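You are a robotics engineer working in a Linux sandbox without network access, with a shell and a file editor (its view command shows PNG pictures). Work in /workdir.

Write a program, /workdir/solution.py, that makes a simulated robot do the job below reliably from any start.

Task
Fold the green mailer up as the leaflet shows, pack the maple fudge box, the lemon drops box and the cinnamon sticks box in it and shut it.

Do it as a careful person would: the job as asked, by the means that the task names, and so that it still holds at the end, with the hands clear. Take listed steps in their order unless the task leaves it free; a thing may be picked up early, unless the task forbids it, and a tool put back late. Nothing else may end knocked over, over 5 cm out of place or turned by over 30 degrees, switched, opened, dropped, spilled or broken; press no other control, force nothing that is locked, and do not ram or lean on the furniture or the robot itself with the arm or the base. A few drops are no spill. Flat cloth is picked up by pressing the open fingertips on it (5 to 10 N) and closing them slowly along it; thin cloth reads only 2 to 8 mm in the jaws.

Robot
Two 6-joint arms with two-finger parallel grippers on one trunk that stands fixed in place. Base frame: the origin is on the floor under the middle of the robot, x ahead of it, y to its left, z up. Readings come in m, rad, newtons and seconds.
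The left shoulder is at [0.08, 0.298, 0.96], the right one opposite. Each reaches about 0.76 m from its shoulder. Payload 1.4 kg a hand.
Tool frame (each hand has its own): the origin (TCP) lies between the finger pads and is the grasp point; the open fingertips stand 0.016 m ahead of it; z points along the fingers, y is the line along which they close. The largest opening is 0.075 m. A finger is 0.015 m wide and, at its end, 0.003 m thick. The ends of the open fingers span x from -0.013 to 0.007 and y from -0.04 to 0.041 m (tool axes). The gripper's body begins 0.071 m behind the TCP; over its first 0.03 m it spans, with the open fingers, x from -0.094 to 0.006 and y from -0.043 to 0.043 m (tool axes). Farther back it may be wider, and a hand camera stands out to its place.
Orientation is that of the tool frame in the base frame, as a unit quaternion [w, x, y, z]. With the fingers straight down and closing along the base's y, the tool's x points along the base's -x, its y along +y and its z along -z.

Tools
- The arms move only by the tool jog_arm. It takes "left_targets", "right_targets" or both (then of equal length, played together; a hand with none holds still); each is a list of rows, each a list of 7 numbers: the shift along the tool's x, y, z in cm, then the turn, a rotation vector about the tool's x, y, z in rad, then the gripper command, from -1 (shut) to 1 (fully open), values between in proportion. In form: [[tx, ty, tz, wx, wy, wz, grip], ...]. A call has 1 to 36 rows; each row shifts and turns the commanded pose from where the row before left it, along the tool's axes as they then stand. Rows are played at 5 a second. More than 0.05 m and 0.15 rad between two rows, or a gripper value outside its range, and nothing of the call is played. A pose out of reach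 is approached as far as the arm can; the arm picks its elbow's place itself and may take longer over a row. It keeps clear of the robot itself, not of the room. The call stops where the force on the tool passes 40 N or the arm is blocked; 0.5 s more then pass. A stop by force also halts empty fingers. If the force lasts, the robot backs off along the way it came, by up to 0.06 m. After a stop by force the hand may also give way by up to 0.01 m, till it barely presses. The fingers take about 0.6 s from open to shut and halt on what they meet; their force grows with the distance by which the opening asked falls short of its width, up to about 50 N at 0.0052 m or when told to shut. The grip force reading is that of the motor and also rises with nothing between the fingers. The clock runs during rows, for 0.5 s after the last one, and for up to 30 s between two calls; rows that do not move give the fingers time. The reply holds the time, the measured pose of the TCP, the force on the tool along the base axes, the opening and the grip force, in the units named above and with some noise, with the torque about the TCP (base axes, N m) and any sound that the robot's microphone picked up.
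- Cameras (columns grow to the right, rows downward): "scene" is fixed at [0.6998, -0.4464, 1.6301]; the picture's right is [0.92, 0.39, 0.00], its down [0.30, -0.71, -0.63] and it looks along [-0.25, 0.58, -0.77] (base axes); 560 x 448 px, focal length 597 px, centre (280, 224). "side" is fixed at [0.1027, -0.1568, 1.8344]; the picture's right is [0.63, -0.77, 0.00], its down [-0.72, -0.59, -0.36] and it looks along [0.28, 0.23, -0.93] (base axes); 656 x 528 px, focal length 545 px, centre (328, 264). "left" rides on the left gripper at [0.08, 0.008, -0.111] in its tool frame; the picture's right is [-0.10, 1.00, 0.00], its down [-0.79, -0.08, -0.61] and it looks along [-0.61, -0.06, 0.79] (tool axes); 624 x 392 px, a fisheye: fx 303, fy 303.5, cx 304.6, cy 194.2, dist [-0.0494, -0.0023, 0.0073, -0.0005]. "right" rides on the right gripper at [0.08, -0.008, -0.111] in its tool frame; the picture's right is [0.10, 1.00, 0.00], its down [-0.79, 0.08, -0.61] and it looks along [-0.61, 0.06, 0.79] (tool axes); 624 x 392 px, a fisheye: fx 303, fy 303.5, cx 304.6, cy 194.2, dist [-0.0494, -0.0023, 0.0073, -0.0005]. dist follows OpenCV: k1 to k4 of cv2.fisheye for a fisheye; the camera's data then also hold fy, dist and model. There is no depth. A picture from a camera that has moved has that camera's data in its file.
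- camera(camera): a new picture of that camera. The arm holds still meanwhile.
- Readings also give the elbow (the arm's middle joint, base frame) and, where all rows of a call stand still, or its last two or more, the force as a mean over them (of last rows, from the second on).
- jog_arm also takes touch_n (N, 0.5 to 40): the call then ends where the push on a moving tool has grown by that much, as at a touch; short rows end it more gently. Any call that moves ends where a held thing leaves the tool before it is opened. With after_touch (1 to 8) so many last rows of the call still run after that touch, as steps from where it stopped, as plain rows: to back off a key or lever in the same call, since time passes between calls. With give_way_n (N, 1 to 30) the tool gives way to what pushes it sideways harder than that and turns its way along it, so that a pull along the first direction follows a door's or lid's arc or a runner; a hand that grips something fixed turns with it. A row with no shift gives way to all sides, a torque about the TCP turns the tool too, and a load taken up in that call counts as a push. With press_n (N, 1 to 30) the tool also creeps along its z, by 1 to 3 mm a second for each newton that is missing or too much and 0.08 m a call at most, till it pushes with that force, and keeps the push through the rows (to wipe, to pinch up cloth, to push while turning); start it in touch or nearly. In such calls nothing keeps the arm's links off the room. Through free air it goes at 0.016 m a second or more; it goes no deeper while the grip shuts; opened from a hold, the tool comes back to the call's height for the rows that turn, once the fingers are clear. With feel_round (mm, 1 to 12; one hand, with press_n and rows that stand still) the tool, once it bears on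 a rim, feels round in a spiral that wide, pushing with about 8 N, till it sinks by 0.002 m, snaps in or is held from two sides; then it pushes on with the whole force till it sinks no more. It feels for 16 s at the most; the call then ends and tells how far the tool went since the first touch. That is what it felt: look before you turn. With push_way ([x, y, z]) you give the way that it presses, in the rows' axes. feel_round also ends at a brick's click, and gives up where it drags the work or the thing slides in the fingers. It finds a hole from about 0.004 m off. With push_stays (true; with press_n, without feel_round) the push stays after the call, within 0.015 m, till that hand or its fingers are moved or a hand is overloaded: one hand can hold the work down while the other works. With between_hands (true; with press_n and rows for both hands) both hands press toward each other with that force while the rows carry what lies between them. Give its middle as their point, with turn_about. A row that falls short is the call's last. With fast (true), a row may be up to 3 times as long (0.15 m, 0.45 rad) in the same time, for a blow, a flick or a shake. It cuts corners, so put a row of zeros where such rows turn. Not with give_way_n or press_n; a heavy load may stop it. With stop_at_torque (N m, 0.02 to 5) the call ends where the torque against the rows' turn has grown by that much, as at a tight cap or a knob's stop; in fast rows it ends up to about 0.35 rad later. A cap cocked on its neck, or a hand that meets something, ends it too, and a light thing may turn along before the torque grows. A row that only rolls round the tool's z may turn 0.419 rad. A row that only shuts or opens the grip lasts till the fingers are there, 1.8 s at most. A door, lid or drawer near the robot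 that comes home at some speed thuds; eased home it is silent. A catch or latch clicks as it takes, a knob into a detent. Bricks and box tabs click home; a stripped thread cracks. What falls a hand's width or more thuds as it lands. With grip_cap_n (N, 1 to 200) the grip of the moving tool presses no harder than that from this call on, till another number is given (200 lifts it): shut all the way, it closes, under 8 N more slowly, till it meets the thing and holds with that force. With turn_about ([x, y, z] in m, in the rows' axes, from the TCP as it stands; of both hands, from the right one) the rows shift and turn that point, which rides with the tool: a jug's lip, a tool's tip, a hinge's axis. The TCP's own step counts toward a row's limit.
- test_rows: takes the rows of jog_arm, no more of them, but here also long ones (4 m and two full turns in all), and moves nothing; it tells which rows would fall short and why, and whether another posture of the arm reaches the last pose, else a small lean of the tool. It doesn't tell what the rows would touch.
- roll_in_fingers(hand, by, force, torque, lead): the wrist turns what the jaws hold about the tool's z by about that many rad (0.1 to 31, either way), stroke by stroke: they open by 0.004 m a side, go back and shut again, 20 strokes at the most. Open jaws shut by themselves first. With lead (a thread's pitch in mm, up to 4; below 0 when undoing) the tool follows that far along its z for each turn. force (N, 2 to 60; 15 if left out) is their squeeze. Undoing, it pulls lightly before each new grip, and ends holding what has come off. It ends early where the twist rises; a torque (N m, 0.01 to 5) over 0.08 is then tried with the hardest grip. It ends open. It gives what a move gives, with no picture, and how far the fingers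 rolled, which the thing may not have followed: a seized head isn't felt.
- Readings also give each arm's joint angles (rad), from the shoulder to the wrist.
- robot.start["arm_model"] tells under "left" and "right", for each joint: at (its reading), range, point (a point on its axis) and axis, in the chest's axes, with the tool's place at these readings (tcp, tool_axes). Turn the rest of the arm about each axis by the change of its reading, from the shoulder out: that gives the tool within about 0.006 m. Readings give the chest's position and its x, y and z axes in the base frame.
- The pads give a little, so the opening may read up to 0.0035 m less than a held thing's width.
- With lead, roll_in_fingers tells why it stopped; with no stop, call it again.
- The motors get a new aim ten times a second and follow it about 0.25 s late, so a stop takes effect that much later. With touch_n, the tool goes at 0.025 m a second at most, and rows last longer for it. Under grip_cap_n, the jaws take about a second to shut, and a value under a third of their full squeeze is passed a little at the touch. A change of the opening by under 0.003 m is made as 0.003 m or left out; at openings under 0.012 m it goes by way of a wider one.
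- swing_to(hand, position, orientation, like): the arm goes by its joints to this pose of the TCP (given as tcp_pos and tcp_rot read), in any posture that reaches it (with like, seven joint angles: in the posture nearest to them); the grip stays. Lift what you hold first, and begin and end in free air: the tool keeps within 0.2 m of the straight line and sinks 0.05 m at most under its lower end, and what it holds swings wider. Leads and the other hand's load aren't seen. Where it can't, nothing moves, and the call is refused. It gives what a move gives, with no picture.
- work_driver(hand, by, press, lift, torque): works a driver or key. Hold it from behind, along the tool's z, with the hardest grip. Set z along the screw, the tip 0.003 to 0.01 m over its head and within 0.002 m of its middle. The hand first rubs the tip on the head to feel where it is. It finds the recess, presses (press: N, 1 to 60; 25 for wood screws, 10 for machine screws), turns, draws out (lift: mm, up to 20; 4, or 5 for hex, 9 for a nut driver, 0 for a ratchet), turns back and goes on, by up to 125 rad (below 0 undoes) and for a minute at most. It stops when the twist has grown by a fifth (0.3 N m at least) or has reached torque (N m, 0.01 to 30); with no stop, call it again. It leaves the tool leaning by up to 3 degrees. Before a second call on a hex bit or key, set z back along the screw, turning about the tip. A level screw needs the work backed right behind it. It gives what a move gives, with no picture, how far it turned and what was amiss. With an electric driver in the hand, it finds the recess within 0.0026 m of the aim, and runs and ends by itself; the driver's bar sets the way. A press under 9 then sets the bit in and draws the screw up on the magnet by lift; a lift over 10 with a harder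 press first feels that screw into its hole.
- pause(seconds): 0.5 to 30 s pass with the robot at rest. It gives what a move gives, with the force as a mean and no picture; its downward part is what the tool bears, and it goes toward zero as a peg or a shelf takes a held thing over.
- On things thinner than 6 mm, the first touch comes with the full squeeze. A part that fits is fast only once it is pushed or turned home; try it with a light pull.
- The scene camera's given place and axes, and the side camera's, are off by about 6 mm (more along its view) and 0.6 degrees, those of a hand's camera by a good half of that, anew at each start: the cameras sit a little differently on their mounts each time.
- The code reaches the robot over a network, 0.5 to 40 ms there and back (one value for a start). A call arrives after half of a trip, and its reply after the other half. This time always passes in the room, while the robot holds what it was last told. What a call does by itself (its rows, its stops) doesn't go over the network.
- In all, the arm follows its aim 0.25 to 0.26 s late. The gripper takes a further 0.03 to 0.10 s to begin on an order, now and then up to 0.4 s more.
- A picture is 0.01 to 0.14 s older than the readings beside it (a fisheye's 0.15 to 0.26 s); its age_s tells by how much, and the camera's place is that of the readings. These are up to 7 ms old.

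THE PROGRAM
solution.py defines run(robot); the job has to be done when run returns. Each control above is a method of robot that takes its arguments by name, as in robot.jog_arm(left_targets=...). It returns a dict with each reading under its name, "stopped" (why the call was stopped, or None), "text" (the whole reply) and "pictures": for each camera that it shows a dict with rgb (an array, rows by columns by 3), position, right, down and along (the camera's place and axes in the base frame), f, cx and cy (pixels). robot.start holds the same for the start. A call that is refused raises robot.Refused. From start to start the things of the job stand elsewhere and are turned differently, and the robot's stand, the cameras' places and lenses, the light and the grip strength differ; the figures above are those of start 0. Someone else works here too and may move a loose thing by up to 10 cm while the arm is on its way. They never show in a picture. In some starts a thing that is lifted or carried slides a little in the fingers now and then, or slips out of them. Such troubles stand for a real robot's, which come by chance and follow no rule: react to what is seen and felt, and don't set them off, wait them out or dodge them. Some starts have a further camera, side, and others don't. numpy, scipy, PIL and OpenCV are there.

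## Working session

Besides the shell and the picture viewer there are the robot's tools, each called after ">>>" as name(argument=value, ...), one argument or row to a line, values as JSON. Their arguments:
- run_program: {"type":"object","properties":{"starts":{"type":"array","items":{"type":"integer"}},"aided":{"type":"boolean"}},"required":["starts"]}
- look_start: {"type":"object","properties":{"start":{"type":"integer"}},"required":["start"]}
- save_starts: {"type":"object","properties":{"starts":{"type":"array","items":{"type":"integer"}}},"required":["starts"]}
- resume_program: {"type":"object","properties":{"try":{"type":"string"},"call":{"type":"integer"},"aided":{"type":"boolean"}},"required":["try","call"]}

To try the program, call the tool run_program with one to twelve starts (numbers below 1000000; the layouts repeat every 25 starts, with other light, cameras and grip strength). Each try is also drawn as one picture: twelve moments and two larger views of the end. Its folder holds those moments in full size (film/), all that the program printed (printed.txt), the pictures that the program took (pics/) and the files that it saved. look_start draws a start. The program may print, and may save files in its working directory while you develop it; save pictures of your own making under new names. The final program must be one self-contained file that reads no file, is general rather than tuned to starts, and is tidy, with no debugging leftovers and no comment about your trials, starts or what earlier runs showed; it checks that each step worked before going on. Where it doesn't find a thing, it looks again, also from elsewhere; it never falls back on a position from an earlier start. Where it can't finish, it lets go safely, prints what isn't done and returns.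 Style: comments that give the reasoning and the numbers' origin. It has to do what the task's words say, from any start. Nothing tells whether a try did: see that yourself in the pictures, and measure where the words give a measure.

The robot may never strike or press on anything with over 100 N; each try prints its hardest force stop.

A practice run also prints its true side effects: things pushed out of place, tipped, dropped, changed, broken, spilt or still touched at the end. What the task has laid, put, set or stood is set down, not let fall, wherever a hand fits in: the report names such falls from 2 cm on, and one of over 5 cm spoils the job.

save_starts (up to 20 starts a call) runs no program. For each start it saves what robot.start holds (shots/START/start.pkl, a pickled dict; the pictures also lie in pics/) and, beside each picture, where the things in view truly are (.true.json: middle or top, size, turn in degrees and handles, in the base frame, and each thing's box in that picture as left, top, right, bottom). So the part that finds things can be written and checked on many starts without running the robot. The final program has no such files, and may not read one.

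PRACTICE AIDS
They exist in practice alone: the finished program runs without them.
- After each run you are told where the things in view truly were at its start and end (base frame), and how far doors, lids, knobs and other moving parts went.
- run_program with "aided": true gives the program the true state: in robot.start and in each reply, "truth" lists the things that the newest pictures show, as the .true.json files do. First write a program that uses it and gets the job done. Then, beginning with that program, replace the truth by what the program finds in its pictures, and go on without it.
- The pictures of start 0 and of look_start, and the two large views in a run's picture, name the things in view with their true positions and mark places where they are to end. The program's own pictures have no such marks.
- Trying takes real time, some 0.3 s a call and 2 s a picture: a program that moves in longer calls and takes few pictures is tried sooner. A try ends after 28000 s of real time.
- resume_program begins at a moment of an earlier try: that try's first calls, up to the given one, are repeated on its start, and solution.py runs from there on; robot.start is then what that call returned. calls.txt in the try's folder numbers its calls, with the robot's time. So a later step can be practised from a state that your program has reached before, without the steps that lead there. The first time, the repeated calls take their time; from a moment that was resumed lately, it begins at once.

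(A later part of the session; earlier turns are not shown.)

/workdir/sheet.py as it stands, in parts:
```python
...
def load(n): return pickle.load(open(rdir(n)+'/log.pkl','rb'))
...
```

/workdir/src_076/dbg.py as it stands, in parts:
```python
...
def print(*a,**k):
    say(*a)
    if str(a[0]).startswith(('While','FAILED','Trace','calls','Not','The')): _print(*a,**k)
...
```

```bash
cd /workdir && cat src/g_act.py && cat src/dbg.py && cat x_run.py mk.sh lib.py sheet.py t66.py
```

```text
# ------------------------------------------------------------------ acting
class Worker(Body):
    """Moves the arms through the room and plays planned strokes."""

    def __init__(self, robot):
        super().__init__(robot)
        self.room, self.eyes = Room(self.keep_in_touch), Tracker(self.arms)
        self.cameras = list(robot.start['pictures'])
        self.holder = None    # the stroke by which a hand holds the mailer

    @property
    def mailer(self):
        return self.eyes.mailer

    def bulk(self, hand):
        return arm_bulk(hand, self.arms[hand].joints(), self.arms[hand].width)

    def free_hands(self):
        return [other(self.holder.hand)] if self.holder else HANDS

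    def travel(self, hand, q, opening=None):
        arm = self.arms[hand]
        opening = arm.opening if opening is None else opening
        for _ in range(3):    # where a row falls short, the way is planned anew from there
            if arm.lost:
                self.recover(hand)
            way = route(self.room, hand, inverse(hand, *arm.wanted), q, max(opening, arm.width), self.mailer, self.bulk(other(hand)), arm.carried)
            arm.trim = np.zeros(6)
            went = self.play({hand: [(*forward(hand, x)[:2], opening, NO_FORCE) for x in way]})
            if self.stopped:
                raise Failed(f'the {hand} arm was stopped on its way')
            if np.linalg.norm(arm.pose()[0] - arm.wanted[0]) < 0.04 if went else np.abs(arm.joints() - q).max() < 0.08:
                return
            arm.lost |= went
        raise Failed(f'the {hand} arm has not arrived')

    def park(self, hand):
        if np.abs(self.arms[hand].q_read - PARK[hand]).max() > 0.2:
            self.travel(hand, PARK[hand])

    def begin(self, stroke):
        """Brings the hand to the first step of a stroke; the other arm makes way if it has to."""
        hand, first = stroke.hand, stroke.steps[0]
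        if not self.holder and apart(stroke.bulk(), self.bulk(other(hand))) < 0.06:
            self.park(other(hand))
        self.travel(hand, stroke.joints(first), 0.0 if first.shut else first.opening)

    def path(self, stroke, steps, pace, least=1, evenly=False):
        arm, path, axes = self.arms[stroke.hand], [], turn(stroke.place[2] * Z)
        for step in steps:
            p, R = stroke.pose(step)
            force = axes @ step.force
            wrench = np.r_[force, np.cross(to_room(stroke.place, step.point) - p, force) + axes @ step.torque]
            path += arm.line(p + stroke.shift, R, 0.0 if step.shut else step.opening, wrench, pace, least, path[-1] if path else None, evenly)
        return path

    def follow(self, stroke, steps, pace=0.008, least=1, **options):
        return self.play({stroke.hand: self.path(stroke, steps, pace, least)}, **options)

    def allowed(self, stroke, steps):
        """Whether the robot would play these steps in full. A push is asked for as a pose that may lie too near the trunk."""
        arm = copy.copy(self.arms[stroke.hand])
        rows = [row for waypoint in self.path(stroke, steps, 1) for row in arm.rows(*waypoint)]
        return stroke.hand + ' hand would fall short' not in self.robot.test_rows(**{stroke.hand + '_targets': rows[:36]})

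    def miss(self, stroke, step):
        """How far the stroke's tool point is from where a step has it, in the base frame."""
        tip = stroke.tip * [1, step.opening / 2, 1]
        (p0, R0), (p1, R1) = self.arms[stroke.hand].pose(), stroke.pose(step)
        return p1 + R1 @ tip - p0 - R0 @ tip

    def settle(self, stroke, step, within=0.002):
        """Brings the tool point home in free air, against the joints' friction. Tells whether it has got there."""
        for _ in range(5):
            self.follow(stroke, [step, step])    # the wrist takes a moment longer to come to rest
            if np.linalg.norm(self.miss(stroke, step) + stroke.shift) < within:
                return True
            self.arms[stroke.hand].correct(0.6)
        return False

    def track(self, stroke, steps, pace=0.006, rows=2, most=1.0, **options):
        """Follows steps in short calls, making up after each for what the load held the arm back."""
        path = self.path(stroke, steps, pace, 1, True)
        for k in range(0, len(path), rows):
            # card that gives way between the jaws counts as a lost load, which is no reason to give up
            if not self.play({stroke.hand: path[k:k + rows]}, **options) and 'held thing' not in str(self.stopped):
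                return False
            self.arms[stroke.hand].correct(0.6, most)
        return True

    def advance(self, stroke, arc, most=1.0, lag=1.0, **options):
        """Follows a stroke's own steps under load. A hand that is stopped, or held back too far, backs out the way it came."""
        for step in arc:
            went = self.track(stroke, [step], 0.008, most=most, **options)
            self.note('arc', stroke, step)
            if not went or np.linalg.norm(self.miss(stroke, step) + stroke.shift) > lag:
                passed = stroke.steps[:stroke.steps.index(step)]
                nearest = np.argmin([np.linalg.norm(self.miss(stroke, s)) for s in passed])
                self.arms[stroke.hand].trim = np.zeros(6)
                self.follow(stroke, [s.but(force=0 * Z, torque=0 * Z) for s in passed[max(nearest, 1)::-1]], least=2)
                raise Failed('the hand was held up')

    def views(self, cameras):
        if set(cameras) & set(HANDS):
            self.wait(0.5)    # a hand camera's picture is up to 0.26 s old
        self.eyes.follow_arms()
        return [View(name, self.picture(name), self.arms, self.eyes.state) for name in cameras if name in self.cameras]

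    def view_from(self, hands, target, distances, aim=0.3, slant=0.0):
        """Brings a hand's camera to look at a point, so many rad beyond its own fingertips. Gives that hand, if any has room."""
        options = np.tile(spread(-Z, 50, 12, 12), (len(distances), 1, 1))
        sight = turn([0, aim, 0]) @ unit(-LENS * [1, 0, 1])
        tips = LENS * [1, 0, 1] + np.repeat(distances, len(options) // len(distances))[:, None] * sight
        step, strokes = Step(target, FULL_OPEN, self.mailer), []
        for hand in hands:
            effort = 0.0005 * np.abs(inverse(hand, *step.pose(options, tips)) - self.arms[hand].q_read).sum(1)
            job = Job([step], options, tips, effort + slant * (1 + (options @ sight)[:, 2]))
            strokes += best_strokes(self.room, [job], hand, np.zeros(3), self.bulk(other(hand)) if self.holder else None)
        for stroke in sorted(strokes, key=lambda s: -s.score):
            try:
                self.begin(stroke)
                return stroke.hand
            except Failed as trouble:
                print(f'While taking the camera round: {trouble}.')
        return None

    def note(self, *a):    #D
        pass    #D

import pickle
np.set_printoptions(precision=3, suppress=True, linewidth=200, formatter={'float':lambda v:f'{v:.4g}' if abs(v)>1e-4 else '0'})
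LOG=[]; PREV={}
class Spy:
    def __init__(s,robot): s.robot=robot; s.start=robot.start; s.Refused=robot.Refused; s.last=robot.start; s.truth={}; s.note(robot.start); s.n=0; s.keys=set()
    def note(s,r):
        for t in r.get('truth') or []: s.truth[t['name']]=t
    def __getattr__(s,k):
        f=getattr(s.robot,k)
        def g(**kw):
            r=f(**kw); s.note(r); s.n+=1
            for a in r:
                if a not in s.start and a not in s.keys and a not in('taken','left_mean force','right_mean force') and not any(x in a for x in('allow a turn','stopped in','out of reach','stops so far')): say('  KEY',s.n,a[:60],str(r[a])[:80]); s.keys.update([a] if 'mean' in a or a in('stopped','text') else [])
            if 'left_tcp_pos' in r: s.last={a:b for a,b in r.items() if a not in('pictures','truth','text')}
            LOG.append(dict(call=k,n=s.n,kw=kw if k=='camera' else None,r=s.last,truth=dict(s.truth),fresh=[t['name'] for t in r.get('truth') or []],pic=r['pictures'][kw['camera']] if k=='camera' else None,text=r.get('text','')[-300:] if k!='camera' else ''))
            return r
        return g
    def ang(s): return {k[13:]:t['now'] for k,t in s.truth.items() if 'now' in t and abs(t['now'])>0.3}
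    def frame(s):
        m=s.truth['green mailer']; return np.array([*m['centre'][:2],0.75]),turn([0,0,m['yaw']*DEG])
def savelog(): pickle.dump(LOG,open('log.pkl','wb'))
def tname(n):
    s={'L':'left ','R':'right '}.get(n[-1],''); n=n[:-2] if s else n
    return 'green mailer '+s+{'front':'front wall','back':'back wall','tuck':'tuck flap','wing':'lid wing','outer':'outer wall','top':'wall top','inner':'inner wall'}.get(n,n)
def true_mailer(tr,fresh=None):
    m=tr['green mailer']; st=np.zeros(6+len(CREASES)); st[:2]=m['centre'][:2]; st[5]=m['yaw']*DEG
    for n in CREASES:
        if tname(n) in tr: st[INDEX[n]]=tr[tname(n)]['now']*DEG
    if fresh:
        ax=turn(st[5]*Z); get=lambda n,k:np.array(tr[tname(n)][k]); has=lambda n:tname(n) in fresh
        def el(n,sg):
            a=ax.T@get(n,'axis')*(-SIDES[n[-1]]); a=a*sg; return np.arctan2(a[2],a[1]*sg)
        for wall,sg in(('back',1),('front',-1)):
            for sd in 'LR':
                if not has(wall) and has(f'{wall} ear {sd}'): st[INDEX[wall]]=el(f'{wall} ear {sd}',sg)
        if not(has('back') or has('back ear L') or has('back ear R')) and has('lid'):
            a=ax.T@(get('lid','pivot')-[*st[:2],TABLE+.0015]); st[INDEX['back']]=np.arctan2(a[2],a[1]-.0566)
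        for sd in 'LR':
            if not has('lid') and has('wing '+sd): st[INDEX['lid']]=(el('wing '+sd,1)+1)%(2*np.pi)-1-st[INDEX['back']]
        for n in ('front','back','lid'):
            if not has(n): tr[tname(n)]={**tr.get(tname(n),{}),'now':round(st[INDEX[n]]/DEG,1)}
        M=Mailer(st); A=[];B=[]
        for n in CREASES:
            if tname(n) in fresh:
                P=PANELS[n]; R,t=M.frames[n]; v=t+R@(P.crease+P.axis*dot(P.middle-P.crease,P.axis))
                if n[:-2] in('outer','top','inner') or n in('front','back','lid','tuck'): A.append(v[:2]-st[:2]); B.append(np.array(tr[tname(n)]['pivot'][:2])-st[:2])
        if A:
            A=np.array(A);B=np.array(B); st[5]+=np.sum(A[:,0]*B[:,1]-A[:,1]*B[:,0])/(np.sum(A*A)+0.004)
    return Mailer(st)
def tm(robot): return true_mailer(robot.truth,LOG[-1]['fresh'] if LOG else [t['name'] for t in robot.start.get('truth') or []])
def angs(robot):
    t=tm(robot); fr=LOG[-1]['fresh'] if LOG else []; ab=lambda n:n.replace('front ear ','fe').replace('back ear ','be').replace(' ','')
    ch=[n for n in CREASES if abs(t.angle(n)-PREV.get(n,0))>1.5]; PREV.update({n:t.angle(n) for n in ch})
    return ' '.join(f"{ab(n)}{'=' if tname(n) in fr else '~'}{t.angle(n):.0f}" for n in ch)+(f" TILT{robot.truth['green mailer']['tilt']}" if robot.truth['green mailer']['tilt']>1 else '')
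def cmp(w,tag=''):
    t=tm(w.robot); m=w.mailer; fr=LOG[-1]['fresh']
    print(tag,'n',w.robot.n,'pose err',((m.state[:2]-t.state[:2])*1000).round(1),round((m.yaw-t.yaw)/DEG,1),{n:(round(t.angle(n),1),round(m.angle(n),1)) for n in CREASES if tname(n) in fr and abs(m.angle(n)-t.angle(n))>1.5})
def sync(w,pose=True):
    t=tm(w.robot)
    fr=LOG[-1]['fresh'] if LOG else [x['name'] for x in w.robot.start.get('truth') or []]
    for n in CREASES: w.eyes.expect({n:t.angle(n)},0.5 if tname(n) in fr else 4)
    if pose:
        for k,s in ((0,0.0007),(1,0.0007),(5,0.003)): w.eyes.reset(k,t.state[k],s)
def loc(w,p): m=w.mailer; return (m.axes.T@(p-m.origin)*1000).round(1)
NOTES=[]
def say(*a):
    NOTES.append(' '.join(map(str,a)))
_print=print
def print(*a,**k):
    say(*a)
    if str(a[0]).startswith(('While','FAILED','Trace','calls','Not','The')): _print(*a,**k)
def _note(w,tag,stroke,step):
    A=w.arms[stroke.hand]; ax=turn(stroke.place[2]*Z); extra=[]
    if 'green mailer' in w.robot.truth:
        t=tm(w.robot); m=w.mailer; extra=[angs(w.robot),*(['moved',mv.round(0)] if np.abs(mv:=np.r_[loc(w,t.origin)[:2],(t.yaw-m.yaw)/DEG]).max()>1.5 else [])]
    say(f'  {w.robot.n} {tag}: off',(-ax.T@w.miss(stroke,step)*1000).round(0),*(['rot',ro.round(0)] if np.abs(ro:=ax.T@turn_of(A.pose()[1]@stroke.pose(step)[1].T)/DEG).max()>2.5 else []),*(['w',round(A.width*1000,1)] if A.width>0.0005 else []),'F',(ax.T@A.load).round(0),*(['Ft',ft.round(0)] if np.abs(ft:=ax.T@np.linalg.solve(jacobian(stroke.hand,A.q_read).T,A.trim*STIFFNESS)[:3]).max()>2.5 else []),*extra)
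Worker.note=_note
def _played(w,paths):
    for key in w.reply:
        if 'hand out of reach' in key: print(key[:10], key[58:], w.reply[key])
    for hand in paths:
        a = w.arms[hand]; e = np.linalg.norm(a.sent[0] - a.pose_read[0]); dq = inverse(hand, *a.sent) - a.q_read
        if w.reply['stopped']: print('  lag', hand, round(e * 1000), dq.round(2))
    if w.reply['stopped']: print('Stopped:', w.reply['stopped'][:70])
Body.played=_played
_views=Worker.views
def _v(w,cameras):
    V=_views(w,cameras); import sys
    for v,l in zip(V,LOG[-len(V):]):
        l['ctx']=dict(by=[sys._getframe(k).f_code.co_name for k in (1,2,3)],arms={h:dict(a.__dict__) for h,a in w.arms.items()},state=w.eyes.state.copy(),spread=w.eyes.spread.astype(np.float32),held=w.holder and w.holder.hand,info=getattr(w,'info',None))
    return V
Worker.views=_v
def true_box(tr,n):
    b=Box(n); t=tr[n+' box']; b.place=np.array([*t['centre'][:2],t['yaw']*DEG]); b.bottom=t['centre'][2]-0.008; return b
def snap(w,*c):
    for n in c or ('scene',): w.picture(n)
def ckpt(w,name,**extra):
    w.clock=w.reply.get('clock',0)
    d=dict(arms={h:dict(a.__dict__) for h,a in w.arms.items()},eyes={k:v for k,v in w.eyes.__dict__.items() if k!='arms'},room={k:v for k,v in w.room.__dict__.items() if k!='heed'},truth=w.robot.truth,n=w.robot.n,extra=extra,
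           boxes=[dict(b.__dict__) for b in w.boxes],holder=w.holder and saveS(w.holder),w={k:v for k,v in w.__dict__.items() if k not in('called','robot','arms','eyes','room','reply','seen','boxes','holder')})
    pickle.dump(d,open(f'ck_{name}.pkl','wb')); say('CKPT',name,'call',w.robot.n,'clock',w.reply.get('clock'),'wall',round(time.time()-T0))
CK=[]; T0=time.time()
def restore(w):
    import base64
    d=min((pickle.loads(base64.b64decode(c)) for c in CK),key=lambda d:sum(np.linalg.norm(d['arms'][h]['pose_read'][0]-w.arms[h].pose_read[0]) for h in HANDS)+abs(d['w'].get('clock',0)-w.robot.start['clock'])*1e-4)
    for h,a in w.arms.items(): a.__dict__.update(d['arms'][h])
    for b,x in zip(w.boxes,d['boxes']): b.__dict__.update(x)
    w.eyes.__dict__.update(d['eyes']); w.room.__dict__.update(d['room']); w.__dict__.update(d['w']); w.robot.truth={**d['truth'],**w.robot.truth}; w.robot.n=d['n']; w.holder=d['holder'] and loadS(d['holder']); shim(w)
    return d['extra']
def run(robot):
    robot=Spy(robot); w=Packer(robot)
    try: main(w)
    except Failed as e: print('FAILED',e)
    except Exception:
        import traceback; print(traceback.format_exc())
    finally:
        try: w.hands_off()
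        except Exception:
            import traceback; print(traceback.format_exc())
        print('calls',robot.n,'wall',round(time.time()-T0),'cpu',round(time.process_time())); savelog(); open('notes.txt','w').write('\n'.join(NOTES)+'\n')
def whole(w,until=None):
    T=[('survey',w.survey),('calib',w.calibrate)]
    for s,folds in (('F',FRONT),('A',WALLS),('B',RIGHT_SIDE),('C',None),('D',LID)):
        if folds:
            T+=[(s,lambda f=folds:w.make_room_for(f))]+[(f'{s}{k}',lambda f=f,l=folds[k+1:]:w.make(f,l)) for k,f in enumerate(folds)]+[(s+'r',w.release)]
        else: T+=[(s,w.prepare_packing)]+[(f'C{k}',lambda k=k:w.pack(w.boxes[k],k)) for k in range(3)]
    T+=[('end',lambda:[[w.park(h) for h in HANDS],w.wait(3),w.inspect('left',{'lid':w.mailer.angle('lid')}),w.make(LID[-1],[]),print('The END')])]
    at=restore(w)['at'] if CK and w.robot.start['clock']>0 else 'survey'
    for name,f in T[[n for n,_ in T].index(at):]:
        ckpt(w,name,at=name)
        if name==until: break
        f()
def saveS(S):
    return dict(hand=S.hand,R=S.R,tip=S.tip,shift=S.shift,place=S.place,score=S.score,steps=[{**vars(s),'mailer':s.mailer.state,'against':None} for s in S.steps])
def loadS(d):
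    S=Stroke.__new__(Stroke); S.press=18; S.__dict__.update(d); S.steps=[Step(**{**s,'mailer':Mailer(s['mailer'])}) for s in d['steps']]; return S
VERBOSE=False
def need(ok):
    if not ok: raise Failed('need')
def shim(w):
    if w.room.edges: w.room.set_edges(w.room.edges)
    if 'board' in w.room.blocks:
        for b in w.boxes:
            if b.place is not None and not b.packed: w.put(b,b.place)
def verr(w,st):
    t=tm(w.robot); m=Mailer(st[MAILER]); fr=LOG[-1]['fresh']; ab=lambda n:n.replace('front ear ','fe').replace('back ear ','be').replace(' ','')
    return str(((m.place-t.place)*[1e3,1e3,1/DEG]).round())+' '+' '.join(f"{ab(n)}:{t.angle(n):.0f}>{m.angle(n):.0f}" for n in CREASES if abs(t.angle(n)-m.angle(n))>4 and tname(n) in fr and n[:3]!='top')
def judged(w,k,f,main):
    if w.robot.truth: say(f"   {w.robot.n} see{k} {f.found.sum()}/{len(f.found)}{'' if f.matches else ' NO'}{'' if all(map(f.sure_of,main)) else ' ??'}",[f'{n} {f.state[INDEX[n]]/DEG:.0f}' for n in main],verr(w,f.state),'|',angs(w.robot))
    else: say(f"   {w.robot.n} see{k} {f.found.sum()}/{len(f.found)}{'' if f.matches else ' NO'}{'' if all(map(f.sure_of,main)) else ' ??'}",[f'{n} {f.state[INDEX[n]]/DEG:.0f}' for n in main])
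def aimed(w,box,score,p):
    if not w.robot.truth: return
    b=true_box(w.robot.truth,box.name); say('     aim',round(score,2),((p-b.place)[:2]*1000).round(1),round(((p[2]-b.place[2])/DEG+90)%180-90,1))
Watcher.judged,Watcher.aimed=judged,aimed
_check,_inspect,_locate=Watcher.check,Watcher.inspect,Watcher.locate
def check(w,views):
    h=views[0].name; rel=lambda:loc(w,w.arms[h].pose()[0]); b=rel(); ok=_check(w,views); say('   look',w.robot.n,h,len(views),'' if ok else 'NO MATCH',(rel()-b).round(0),verr(w,w.eyes.state) if w.robot.truth else ''); return ok
def inspect(w,hand,result):
    w.info=dict(before=w.eyes.state.copy(),result=result); _inspect(w,hand,result); w.info=None
def locate(w,box):
    w.info=dict(box=box.name); _locate(w,box); w.info=None
    if w.robot.truth: b=true_box(w.robot.truth,box.name); say('    ',w.robot.n,box.name,box.packed,'true',loc(w,np.r_[b.place[:2],b.bottom]),round((b.place[2]-w.mailer.yaw)/DEG),'tilt',w.robot.truth[box.name+' box']['tilt'],'err',((box.place-b.place)[:2]*1000).round())
Watcher.check,Watcher.inspect,Watcher.locate=check,inspect,locate
def main(w): whole(w)
# usage: mk.sh exp.py [run:start/ckpt ...]
cd /workdir; cat src/[a-w]_*.py src/dbg.py $1 > solution.py; shift
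for s in "$@"; do D=$(python -c "from sheet import rdir;print(rdir('${s%/*}'))"); echo "CK.append('$(base64 -w0 $D/ck_${s#*/}.pkl)')" >> solution.py; echo $(basename $D) $(grep "CKPT ${s#*/} " $D/notes.txt); done
python -c "import ast;ast.parse(open('solution.py').read())"
import glob as _g
for _f in sorted(_g.glob('/workdir/src/[a-w]_*.py'))+['/workdir/src/dbg.py']: exec(compile(open(_f).read(),_f,'exec'))
from tt import truth,start
from sheet import load,sheet,rdir
def overlay(view,M,k=2):
    im=cv2.resize(view.data['rgb'],None,fx=k,fy=k,interpolation=cv2.INTER_CUBIC); e=Edges(view,M)
    o,fd=e.find(view,np.full(len(e.far),3.0))
    for u,f,g in zip(e.pixels,e.kind,fd): cv2.circle(im,(int((u[0]+.5)*k),int((u[1]+.5)*k)),2 if g else 3,[(255,0,255),(255,255,0),(0,255,255)][f] if g else (255,0,0),-1)
    return im
_JI=Job.__init__
def _ji(self,steps,options,tips,*a,**k):
    self.all=(options,np.broadcast_to(tips,(len(options),3))); _JI(self,steps,options,tips,*a,**k)
Job.__init__=_ji
def why(job,n=3):
    O,T=job.all; S=np.array([hand_room(*s.pose(O,T),s.opening,s.mailer,s.touch) for s in job.steps]); print('best per step',(S.max(1)*1000).round(0))
    for k in np.argsort(-S.min(0))[:n]:
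        print(' z',O[k][:,2].round(2),'x',O[k][:,0].round(2),(S[:,k]*1000).round(0))
        s=job.steps[S[:,k].argmin()]; p,R=s.pose(O[k],T[k]); c=p+HAND_BALLS[:,:3]@R.T; f=finger_points(p,R,s.opening)
        out={}
        for nme in PANELS:
            a=(s.mailer.gap(c,[nme])-HAND_BALLS[:,3]); b=min(s.mailer.gap(f,[nme]).min(),finger_gap((s.mailer.rims([nme])-p)@R,s.opening).min())
            if a.min()<0.008: out[nme+' ball%d'%a.argmin()]=round(a.min()*1000)
            if b<0.004: out[nme]=round(b*1000)
        print('   ',out,'table',round((f[:,2].min()-TABLE)*1000),round(((c[:,2]-HAND_BALLS[:,3]).min()-TABLE)*1000))
def reach(job,r,hand,P,n=2,rest=None):
    "per step: joint room (rad) and clearance (mm) of the best options"
    Q=np.array([inverse(hand,*to_room(P,p,R)) for p,R in job.poses]); J=joint_room(Q)
    C=np.array([r.clearance(hand,q,s.opening,rest,s.mailer,P) for q,s in zip(Q,job.steps)])
    for k in np.argsort(-C.min(0))[:n]:
        i=C[:,k].argmin(); print(hand,'z',job.options[k][:,2].round(2),'x',job.options[k][:,0].round(2),(C[:,k]*1000).round(0),'q',Q[i,k].round(2))
print=_print

def fromck(run,name):
    d=pickle.load(open(f'{rdir(run)}/ck_{name}.pkl','rb')); w=Packer.__new__(Packer); w.arms={}
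    for h,x in d['arms'].items(): a=Arm.__new__(Arm); a.__dict__.update(x); w.arms[h]=a
    w.eyes=Tracker(w.arms); w.eyes.__dict__.update(d['eyes']); w.room=Room(); w.room.__dict__.update(d['room']); w.__dict__.update(d['w'])
    w.boxes=[]
    for x in d['boxes']: b=Box(x['name']); b.__dict__.update(x); w.boxes.append(b)
    w.holder=d['holder'] and loadS(d['holder']); w.truth=d['truth']; shim(w); return w
import pickle,sys,numpy as np,cv2,glob
def rdir(n):
    a,*b=str(n).split(':'); return glob.glob(f'/workdir/runs/{int(a):03d}_start{b[0] if b else "*"}')[0]
def load(n): return pickle.load(open(rdir(n)+'/log.pkl','rb'))
def sheet(ims,cols,out,w=624,h=392):
    ims=[cv2.resize(i,(w,h),interpolation=cv2.INTER_AREA) if i.shape[:2]!=(h,w) else i for i in ims]
    ims+=[np.zeros_like(ims[0])]*(-len(ims)%cols)
    cv2.imwrite(out,np.vstack([np.hstack(ims[r:r+cols]) for r in range(0,len(ims),cols)])[...,::-1])
if __name__=='__main__':
    L=[l for l in load(sys.argv[1]) if l['pic'] is not None]; print([(k,l['kw']['camera']) for k,l in enumerate(L)])
    idx=list(map(int,sys.argv[2:])) or range(len(L))
    sheet([cv2.putText(L[i]['pic']['rgb'].copy(),f"{i}:{L[i]['n']}",(4,20),0,0.6,(255,255,0),2) for i in idx],3 if len(idx)>4 else 2,'v/s.png')
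from lib import *
import types
S=pickle.load(open('held.pkl','rb')); rows=[]; ims=[]
for tag,l,b,o in S:
    c=l['ctx']; arms={}
    for h,x in c['arms'].items(): a=Arm.__new__(Arm); a.__dict__.update(x); arms[h]=a
    h=l['kw']['camera']; v=View(h,l['pic'],arms,c['state']); M=Mailer(c['state'][MAILER]); box=Box(b)
    p,R=arms[h].wanted; O,T,_=GRIPS; Rl=M.axes.T@R; pl=M.axes.T@(p-M.origin*[1,1,0]); want=STACK_AT+(TABLE+0.095)*Z
    k=np.argmin(np.abs(O-Rl).sum((1,2))*.05+np.linalg.norm(pl+np.einsum('nij,nj->ni',O,T)-want,axis=1))
    st=types.SimpleNamespace(R=O[k],tip=T[k]); t=time.time(); sc,d=fit_held(v,box,st); dt=time.time()-t
    lean=round(np.degrees(np.arccos(-R[2,2]))*np.sign(R[2,0])); rows.append((tag,b[:3],lean,round(sc,2),(d*1000).round(),o[:2].round(),round(o[0]-d[0]*1000)))
    if abs(rows[-1][-1])>7 or abs(o[0])>12:
        print(*rows[-1]); im=l['pic']['rgb'].copy(); P,Q,_,_=v.tool; org,ax=P+Q@st.tip,Q@st.R.T; rim,_=face_outlines(box,(v.eye-org)@ax)
        for u in v.project(org+(rim+d)@ax.T): cv2.circle(im,(int(u[0]),int(u[1])),1,(0,255,255),-1)
        ims.append(cv2.putText(im,f'{tag} {rows[-1][-1]}',(4,20),0,.6,(255,255,0),2))
A=np.array([[r[2],r[3],r[4][0],r[5][0],r[6]] for r in rows]); print(dt)
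for nm,k in (('lean<-42',A[:,0]<-42),('-42..-20',(A[:,0]>=-42)&(A[:,0]<-20)),('rest',A[:,0]>=-20)): print(nm,k.sum(),'score',np.percentile(A[k,1],[0,10,50]),'before',A[k,3].mean().round(1),A[k,3].std().round(1),'after',A[k,4].mean().round(1),A[k,4].std().round(1),abs(A[k,4]).max())
sheet(ims[:12],4,'v/s.png',400,250)
```

```bash
cd /workdir && ls runs/076_start83/pics | head -5; ls runs/076_start83/pics | wc -l; ls runs/076_start83; python - <<'E'
from sheet import *
L=[l for l in load('76:83') if l['pic'] is not None]; print(len(L),[(l['n'],l['kw']) for l in L[:6]])
import glob,cv2
f=sorted(glob.glob('runs/076_start83/pics/*.png')); print(f[:8],f[-2:],len(f))
for k in range(8):
    im=cv2.imread(f[k])[...,::-1]; print(f[k],[j for j in range(8) if L[j]['pic']['rgb'].shape==im.shape and (L[j]['pic']['rgb']==im).all()])
E
df -h /workdir | tail -1; sed -n 1,122p src/a_arm.py
```

```text
000_left.json
000_left.png
000_right.json
000_right.png
000_scene.json
358
calls.txt
ck_A.pkl
ck_A0.pkl
ck_A1.pkl
ck_A2.pkl
ck_A3.pkl
ck_A4.pkl
ck_A5.pkl
ck_A6.pkl
ck_A7.pkl
ck_A8.pkl
ck_A9.pkl
ck_Ar.pkl
ck_B.pkl
ck_B0.pkl
ck_B1.pkl
ck_B2.pkl
ck_Br.pkl
ck_C.pkl
ck_C0.pkl
ck_C1.pkl
ck_C2.pkl
ck_F.pkl
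ck_F0.pkl
ck_F1.pkl
ck_F2.pkl
ck_Fr.pkl
ck_calib.pkl
ck_survey.pkl
film
film.png
log.pkl
notes.txt
pics
printed.txt
solution.py
175 [(4, {'camera': 'left'}), (7, {'camera': 'left'}), (11, {'camera': 'right'}), (14, {'camera': 'right'}), (16, {'camera': 'scene'}), (17, {'camera': 'side'})]
['runs/076_start83/pics/000_left.png', 'runs/076_start83/pics/000_right.png', 'runs/076_start83/pics/000_scene.png', 'runs/076_start83/pics/000_side.png', 'runs/076_start83/pics/005_left.png', 'runs/076_start83/pics/009_left.png', 'runs/076_start83/pics/014_right.png', 'runs/076_start83/pics/018_right.png'] ['runs/076_start83/pics/997_side.png', 'runs/076_start83/pics/999_left.png'] 179
runs/076_start83/pics/000_left.png []
runs/076_start83/pics/000_right.png []
runs/076_start83/pics/000_scene.png []
runs/076_start83/pics/000_side.png []
runs/076_start83/pics/005_left.png [0]
runs/076_start83/pics/009_left.png [1]
runs/076_start83/pics/014_right.png [2]
runs/076_start83/pics/018_right.png [3]
/dev/vda        252G   18G   64G  22% /
import copy
import functools
import heapq
import itertools
import time

import cv2
import numpy as np
from scipy.ndimage import gaussian_filter, map_coordinates
from scipy.sparse import csr_matrix
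from scipy.sparse.csgraph import dijkstra
from scipy.spatial.distance import cdist
from scipy.spatial.transform import Rotation, Slerp

X, Y, Z = np.eye(3)
HANDS = ('left', 'right')
DEG = np.pi / 180


class Failed(Exception):
    """A step that could not be done."""


class Moved(Failed):
    """A thing is not where it was, so the step was not begun."""


class NoPlace(Failed):
    """The arms cannot do a step, wherever the mailer is put."""


def turn(v):
    return cv2.Rodrigues(np.asarray(v, float))[0]


def turn_of(R):
    return Rotation.from_matrix(R).as_rotvec()


def unit(v):
    v = np.asarray(v, float)
    return v / np.linalg.norm(v, axis=-1, keepdims=True)


def dot(a, b):
    return (a * b).sum(-1)


def other(hand):
    return 'left' if hand == 'right' else 'right'


# ---------------------------------------------------------------- the arms
# Link lengths (m) and joint ranges (rad) are those of robot.start["arm_model"].
# Joints here: azimuth, shoulder, elbow, wrist pitch, wrist lean, roll.
BASE = {'left': np.array([0.06, 0.3, 0.96]), 'right': np.array([0.06, -0.3, 0.96])}
SHOULDER, UPPER, FORE, BEND, WRIST = 0.02, 0.264, 0.2522, 0.24, 0.074
TCP_OFF = np.array([0.044, 0, 0.1663])
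Q_LOW = np.array([-2.58, -1.535, 0.27, -1.535, -1.535, -2.059])
Q_HIGH = np.array([2.58, 2.059, 3.054, 1.535, 1.535, 2.059])


def forward(hand, q):
    """TCP, tool axes, and each joint's place and axis, for any stack of joint vectors."""
    q = np.asarray(q, float)
    az, sh, el, pitch, lean, roll = (q[..., i, None] for i in range(6))
    out = np.cos(az) * X + np.sin(az) * Y
    across = np.cos(az) * Y - np.sin(az) * X

    def link(a):
        return np.sin(a) * out + np.cos(a) * Z
    p0 = BASE[hand] + 0 * out
    p1 = p0 + SHOULDER * out
    p2 = p1 + UPPER * link(sh)
    p3 = p2 + FORE * link(sh + el - BEND)
    d, hinge = link(sh + el + pitch), link(sh + el + pitch - np.pi / 2)
    p4 = p3 + WRIST * d
    z = np.cos(lean) * d + np.sin(lean) * across
    x = np.sin(roll) * np.cross(z, hinge) - np.cos(roll) * hinge
    R = np.stack([x, np.cross(z, x), z], -1)
    return (p4 + R @ TCP_OFF, R, np.stack([p0, p1, p2, p3, p4, p4], -2),
            np.stack([Z + 0 * out, across, across, across, hinge, -z], -2))


def inverse(hand, p, R):
    """Joint vectors for tool poses; out of reach, the elbow falls below its range."""
    x, z = R[..., 0], R[..., 2]
    w = p - R @ TCP_OFF - BASE[hand]
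    az = np.arctan2(w[..., 1], w[..., 0])
    out = np.stack([np.cos(az), np.sin(az), 0 * az], -1)
    lean = np.arcsin(np.clip(dot(z, np.cross(Z, out)), -1, 1))
    total = np.arctan2(dot(z, out), z[..., 2]) % (2 * np.pi)
    hinge = np.sin(total)[..., None] * Z - np.cos(total)[..., None] * out
    roll = np.arctan2(dot(x, np.cross(z, hinge)), -dot(x, hinge))
    r = dot(w, out) - WRIST * np.sin(total) - SHOULDER
    h = w[..., 2] - WRIST * np.cos(total)
    bend = np.arccos(np.clip((r * r + h * h - UPPER ** 2 - FORE ** 2) / (2 * UPPER * FORE), -1, 1))
    sh = np.arctan2(r, h) - np.arctan2(FORE * np.sin(bend), UPPER + FORE * np.cos(bend))
    return np.stack([az, sh, bend + BEND, total - sh - bend - BEND, lean, roll], -1)


def jacobian(hand, q):
    p, _, at, axes = forward(hand, q)
    return np.swapaxes(np.concatenate([np.cross(axes, p[..., None, :] - at), axes], -1), -1, -2)


def wrist_lever(hand, q):
    """The longest lever that an upright force at the fingertips has on a wrist joint."""
    p, R, at, axes = forward(hand, q)
    return np.abs(np.cross(axes, (p + 0.016 * R[..., 2])[..., None, :] - at)[..., 3:, 2]).max(-1)


def joint_room(q):
    """A nearly straight elbow sags by centimetres or flips over, so it keeps farther off its limit."""
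    return np.minimum(q - Q_LOW - [0, 0, 0.25, 0, 0, 0], Q_HIGH - q).min(-1)


def tool_axes(along, close):
    """Tool orientation with the fingers along one direction, closing nearest to another."""
    z = unit(along)
    y = unit(close - dot(z, close)[..., None] * z)
    return np.stack([np.cross(y, z), y, z], -1)
```

```bash
cd /workdir && cat src/b_move.py; cat t6.py
```

```text
# ------------------------------------------------------------------ motion
# Each joint stops short of its aim by a dead band (friction over stiffness), so the
# aim is led by that much in the way the joint moves. A wanted push F is asked for as
# the joint deflection J'F / stiffness, which presses without dragging the tip along.
DEAD_BAND = np.array([7.5, 4, 9.6, 11.5, 12, 11.4]) / 1000    # measured by moving to and fro; it grows
DEAD_BAND_RISE = np.array([0, 53, 20, 66, 200, 0]) / 1000    # by this for each metre of the hand's lever on a joint
PLAY = np.array([2, 0, 0, 6, 6, 9]) / 1000    # a link trails its motor by this much more
SAG = np.array([0, 0.002, 0.005, 0, 0, 0])
STIFFNESS = np.array([80, 80, 80, 10, 10, 10.])
TRIM = np.array([3, 4, 3, 1.8, 1.5, 1.0]) / STIFFNESS    # torques for about 8 N at the fingertips
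FULL_OPEN = 0.075
NO_FORCE = np.zeros(6)    # force, and torque about the TCP


def between(a, b, step, angle, least=1):
    """Poses after a, up to b, along the straight line."""
    w = turn_of(a[1].T @ b[1])
    n = int(max(least, np.ceil(np.linalg.norm(b[0] - a[0]) / step), np.ceil(np.linalg.norm(w) / angle)))
    return [(a[0] + (b[0] - a[0]) * k / n, a[1] @ turn(w * k / n)) for k in range(1, n + 1)]


def most_press(hand, q):
    """The hardest downward push at a posture: an arm that is 0.1 m short of its aim counts as blocked."""
    J = jacobian(hand, q)[:3]
    return 0.075 / np.linalg.norm(J @ (J[2] / STIFFNESS))


def camera_pose(picture):
    axes = np.array([picture[k] for k in ('right', 'down', 'along')]).T
    return np.array(picture['position']), Rotation.from_matrix(axes).as_matrix()


class Arm:
    """What one arm was last told, and what it was meant to do by that."""

    def __init__(self, hand, reading):
        self.hand, self.opening = hand, FULL_OPEN
        self.lost = False    # a row fell short, so the robot's commanded pose may not be the one sent
        self.carried = None    # points of the box in its jaws, in tool axes
        self.error = np.zeros(6)    # true joint angles less those read
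        self.read(reading)
        self.restart()
        if hand in reading.get('pictures', ()):
            (p, R), (eye, axes) = self.pose_read, camera_pose(reading['pictures'][hand])
            self.seat = R.T @ (eye - p), R.T @ axes    # of the hand's camera

    def read(self, reading):
        w, x, y, z = reading[self.hand + '_tcp_rot']
        self.pose_read = (np.array(reading[self.hand + '_tcp_pos']), Rotation.from_quat([x, y, z, w]).as_matrix())
        self.q_read = inverse(self.hand, *self.pose_read)
        self.width = reading[self.hand + '_grip_width']
        self.load = np.array(reading[self.hand + '_contact_force'])

    def restart(self):
        """At the start and after a stop, the robot counts rows from where the tool stands."""
        self.sent, self.aim = self.pose_read, self.q_read
        self.lead, self.trim, self.force = np.zeros(6), np.zeros(6), NO_FORCE
        self.wanted = self.pose()

    def slack(self):
        return PLAY * self.lead

    def joints(self):
        return self.q_read + self.error - self.slack()

    def pose(self):
        return forward(self.hand, self.joints())[:2]

    def correct(self, gain=0.8, most=1.0):
        """Adds what the joints fell short by to their aim: called often, this stiffens the arm up to a limit."""
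        miss = inverse(self.hand, *self.wanted) - self.joints()
        miss[np.abs(miss) < [0.001, 0.001, 0.0015, 0.003, 0.003, 0.006]] = 0    # under 0.5 mm at the fingertips
        limit = TRIM * [most, most, most, 1, 1, 1]    # a wrist that is asked for more counts as blocked
        self.trim = np.clip(self.trim + gain * miss, -limit, limit)
        self.lead += 0.5 * np.abs(np.sign(miss)) * (np.sign(miss) - self.lead)    # half the way only, so as not to overshoot

    def rows(self, p, R, opening, force):
        """The jog rows that bring the tool to a true pose, pushing with a force."""
        q = inverse(self.hand, p, R) - self.error
        aim = q + jacobian(self.hand, q).T @ force / STIFFNESS
        _, axes, at, about = forward(self.hand, q)
        band = DEAD_BAND + DEAD_BAND_RISE * np.abs(np.cross(about, at[4] + 0.04 * axes[:, 2] - at)[:, 2])
        self.lead = np.clip(self.lead + 3 * (aim - self.aim) / band, -1, 1)
        self.aim, self.wanted, self.opening, self.force = aim, (p, R), opening, force
        goal = forward(self.hand, np.clip(aim + self.trim + band * self.lead + self.slack() - SAG, Q_LOW, Q_HIGH))[:2]
        rows = []
        for p1, R1 in between(self.sent, goal, 0.049, 0.149):
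            p0, R0 = self.sent
            rows.append([*(100 * R0.T @ (p1 - p0)).tolist(), *turn_of(R0.T @ R1).tolist(),
                         float(np.clip(2 * opening / FULL_OPEN - 1, -1, 1))])
            self.sent = p1, R1
        return rows

    def line(self, p=None, R=None, opening=None, force=NO_FORCE, step=0.03, least=1, start=None, evenly=False):
        """Waypoints along a straight line, with the force changing evenly."""
        p0, R0, open0, f0 = start or (*self.wanted, self.opening, self.force)
        poses = between((p0, R0), (p0 if p is None else p, R0 if R is None else R), step, 0.1, least)
        opening = open0 if opening is None else opening
        shares = np.arange(1, len(poses) + 1) / len(poses)
        return [(*pose, open0 + (opening - open0) * (k if evenly else 1), f0 + (force - f0) * k) for k, pose in zip(shares, poses)]


class Body:
    def __init__(self, robot):
        self.robot, self.reply, self.clicks, self.stopped = robot, robot.start, 0, None
        self.arms, self.called = {hand: Arm(hand, robot.start) for hand in HANDS}, time.monotonic()

    def call(self, control, **arguments):
        try:
            self.reply = getattr(self.robot, control)(**arguments)
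        except self.robot.Refused as reason:
            raise Failed(f'{control} was refused ({reason})') from reason
        self.called = time.monotonic()
        self.clicks += str(self.reply.get('heard')).count('click')
        for arm in self.arms.values():
            arm.read(self.reply)
        return self.reply

    def wait(self, seconds):
        self.call('pause', seconds=seconds)

    def keep_in_touch(self):
        """The robot is not left without a call for long while the program thinks."""
        if time.monotonic() - self.called > 20:
            self.wait(0.5)

    def play(self, paths, **options):
        """Plays waypoints of one or both hands; the shorter list waits at its end."""
        n, self.stopped = max(map(len, paths.values())), None
        rows = {hand: [] for hand in paths}
        for k in range(n):
            new = {hand: self.arms[hand].rows(*path[min(k, len(path) - 1)]) for hand, path in paths.items()}
            for hand, r in new.items():
                rows[hand] += r + [[0.0] * 6 + r[-1][6:]] * (max(map(len, new.values())) - len(r))
        for k in range(0, max(map(len, rows.values())), 36):
            self.call('jog_arm', **{hand + '_targets': r[k:k + 36] for hand, r in rows.items()}, **options)
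            for hand in paths:
                self.arms[hand].lost |= any(key.startswith(hand + ' hand out of reach') for key in self.reply)
            self.played(paths)    #D
            if self.reply['stopped']:
                reason = self.reply['stopped']
                self.resume([hand for hand in HANDS if hand not in paths])
                self.stopped = reason
                return False
            if any(self.arms[hand].lost for hand in paths):
                for hand in paths:
                    if self.arms[hand].lost:
                        self.recover(hand)
                return False
        return True

    def resume(self, resting):
        """A stop takes the push off both arms; a resting hand that held the mailer down presses again."""
        pushes = {hand: (*arm.wanted, arm.opening, arm.force) for hand, arm in self.arms.items() if hand in resting and arm.force.any()}
        for arm in self.arms.values():
            arm.restart()
        for hand, push in pushes.items():
            any(self.move(hand, *push, least=3) for _ in range(3))

    def recover(self, hand):
        """Makes the commanded pose a known one again, by swinging to where the tool is."""
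        arm = self.arms[hand]
        try:
            self.call('swing_to', hand=hand, position=self.reply[hand + '_tcp_pos'], orientation=self.reply[hand + '_tcp_rot'],
                      like=self.reply[hand + '_joint angles'])
        except Failed as trouble:
            print('refused', trouble)    #D
            return    # the arm stays marked, and is tried again before its next way
        arm.restart()
        arm.lost = False

    def move(self, hand, p=None, R=None, opening=None, force=NO_FORCE, step=0.03, least=1, **options):
        return self.play({hand: self.arms[hand].line(p, R, opening, np.asarray(force, float), step, least)}, **options)

    def picture(self, camera):
        self.called = time.monotonic()
        return self.robot.camera(camera=camera)['pictures'][camera]
from feas import *
import os
def pl(p): return f'({p[0]:.2f},{p[1]:.2f},{p[2]/DEG:.0f})'
def reloc(r,m,search,things,g=False):
    legs=plan_slide(r,m,search,things,g)
    if legs is None: return None,''
    if not legs: return m,''
    p=legs[-1][1][-1]; t="T"*sum(l[2] for l in legs); g=min(r.fits(m,l[1],l[2]).min() for l in legs)
    return m.placed(p),pl(p)+''.join('+'.join(s.hand[0].upper() for s in l[0])+',' for l in legs)+f'{t}g{g*1000:.0f}'
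def room_for(r,m,folds):
    for g,n in itertools.product((False,True)[int(m.flat()):],sorted({len(folds),min(len(folds),5),min(len(folds),3),1})[::-1]):
        q,s=reloc(r,m,folding_places,folds[:n],g)
        if q: return q,s+(f'n{n}' if n<len(folds) else '')+' '
    return m,'FAIL '
for i in map(int,sys.argv[1:]):
    t=truth(i); r=room_of(t); m=FLAT.placed(r.cleared); out=[pl(m.place)]
    boxes=[true_box(t,n) for n in BOXES]
    for name,folds in (('F',FRONT),('A',WALLS),('B',RIGHT_SIDE),('C',None),('D',LID)):
        t0=time.time()
        if name not in os.environ.get('PH','FABCD'): continue
        if folds:
            m,s=room_for(r,m,folds)
            for k,f in enumerate(folds):
                for _ in range(2):
                    sh=m.placed(); q,a,b=best_pair(r,f.jobs(sh),f.holds and f.holds(sh),m.place,f.hands)
                    if a or _: break
                    m,x=room_for(r,m,folds[k:]); s+=' '+x
                s+=(a.hand[0]+f'{q*1000:.0f}' if a else '?'); m=m.bent(f.result)
        else:
            q,s=reloc(r,m,packing_places,boxes); m=q or m
            for lv,b in enumerate(boxes):
                x=Transfer(m,b,lv).plan(r,m); s+=(x[0].hand[0]+f'{x[0].score*1000:.0f}'+('' if x[2] else '*')) if x else '?'; r=r.without(b.name)
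        out.append(f'{name} {s} {time.time()-t0:.0f}s')
    print(i,' | '.join(out),flush=True)
```

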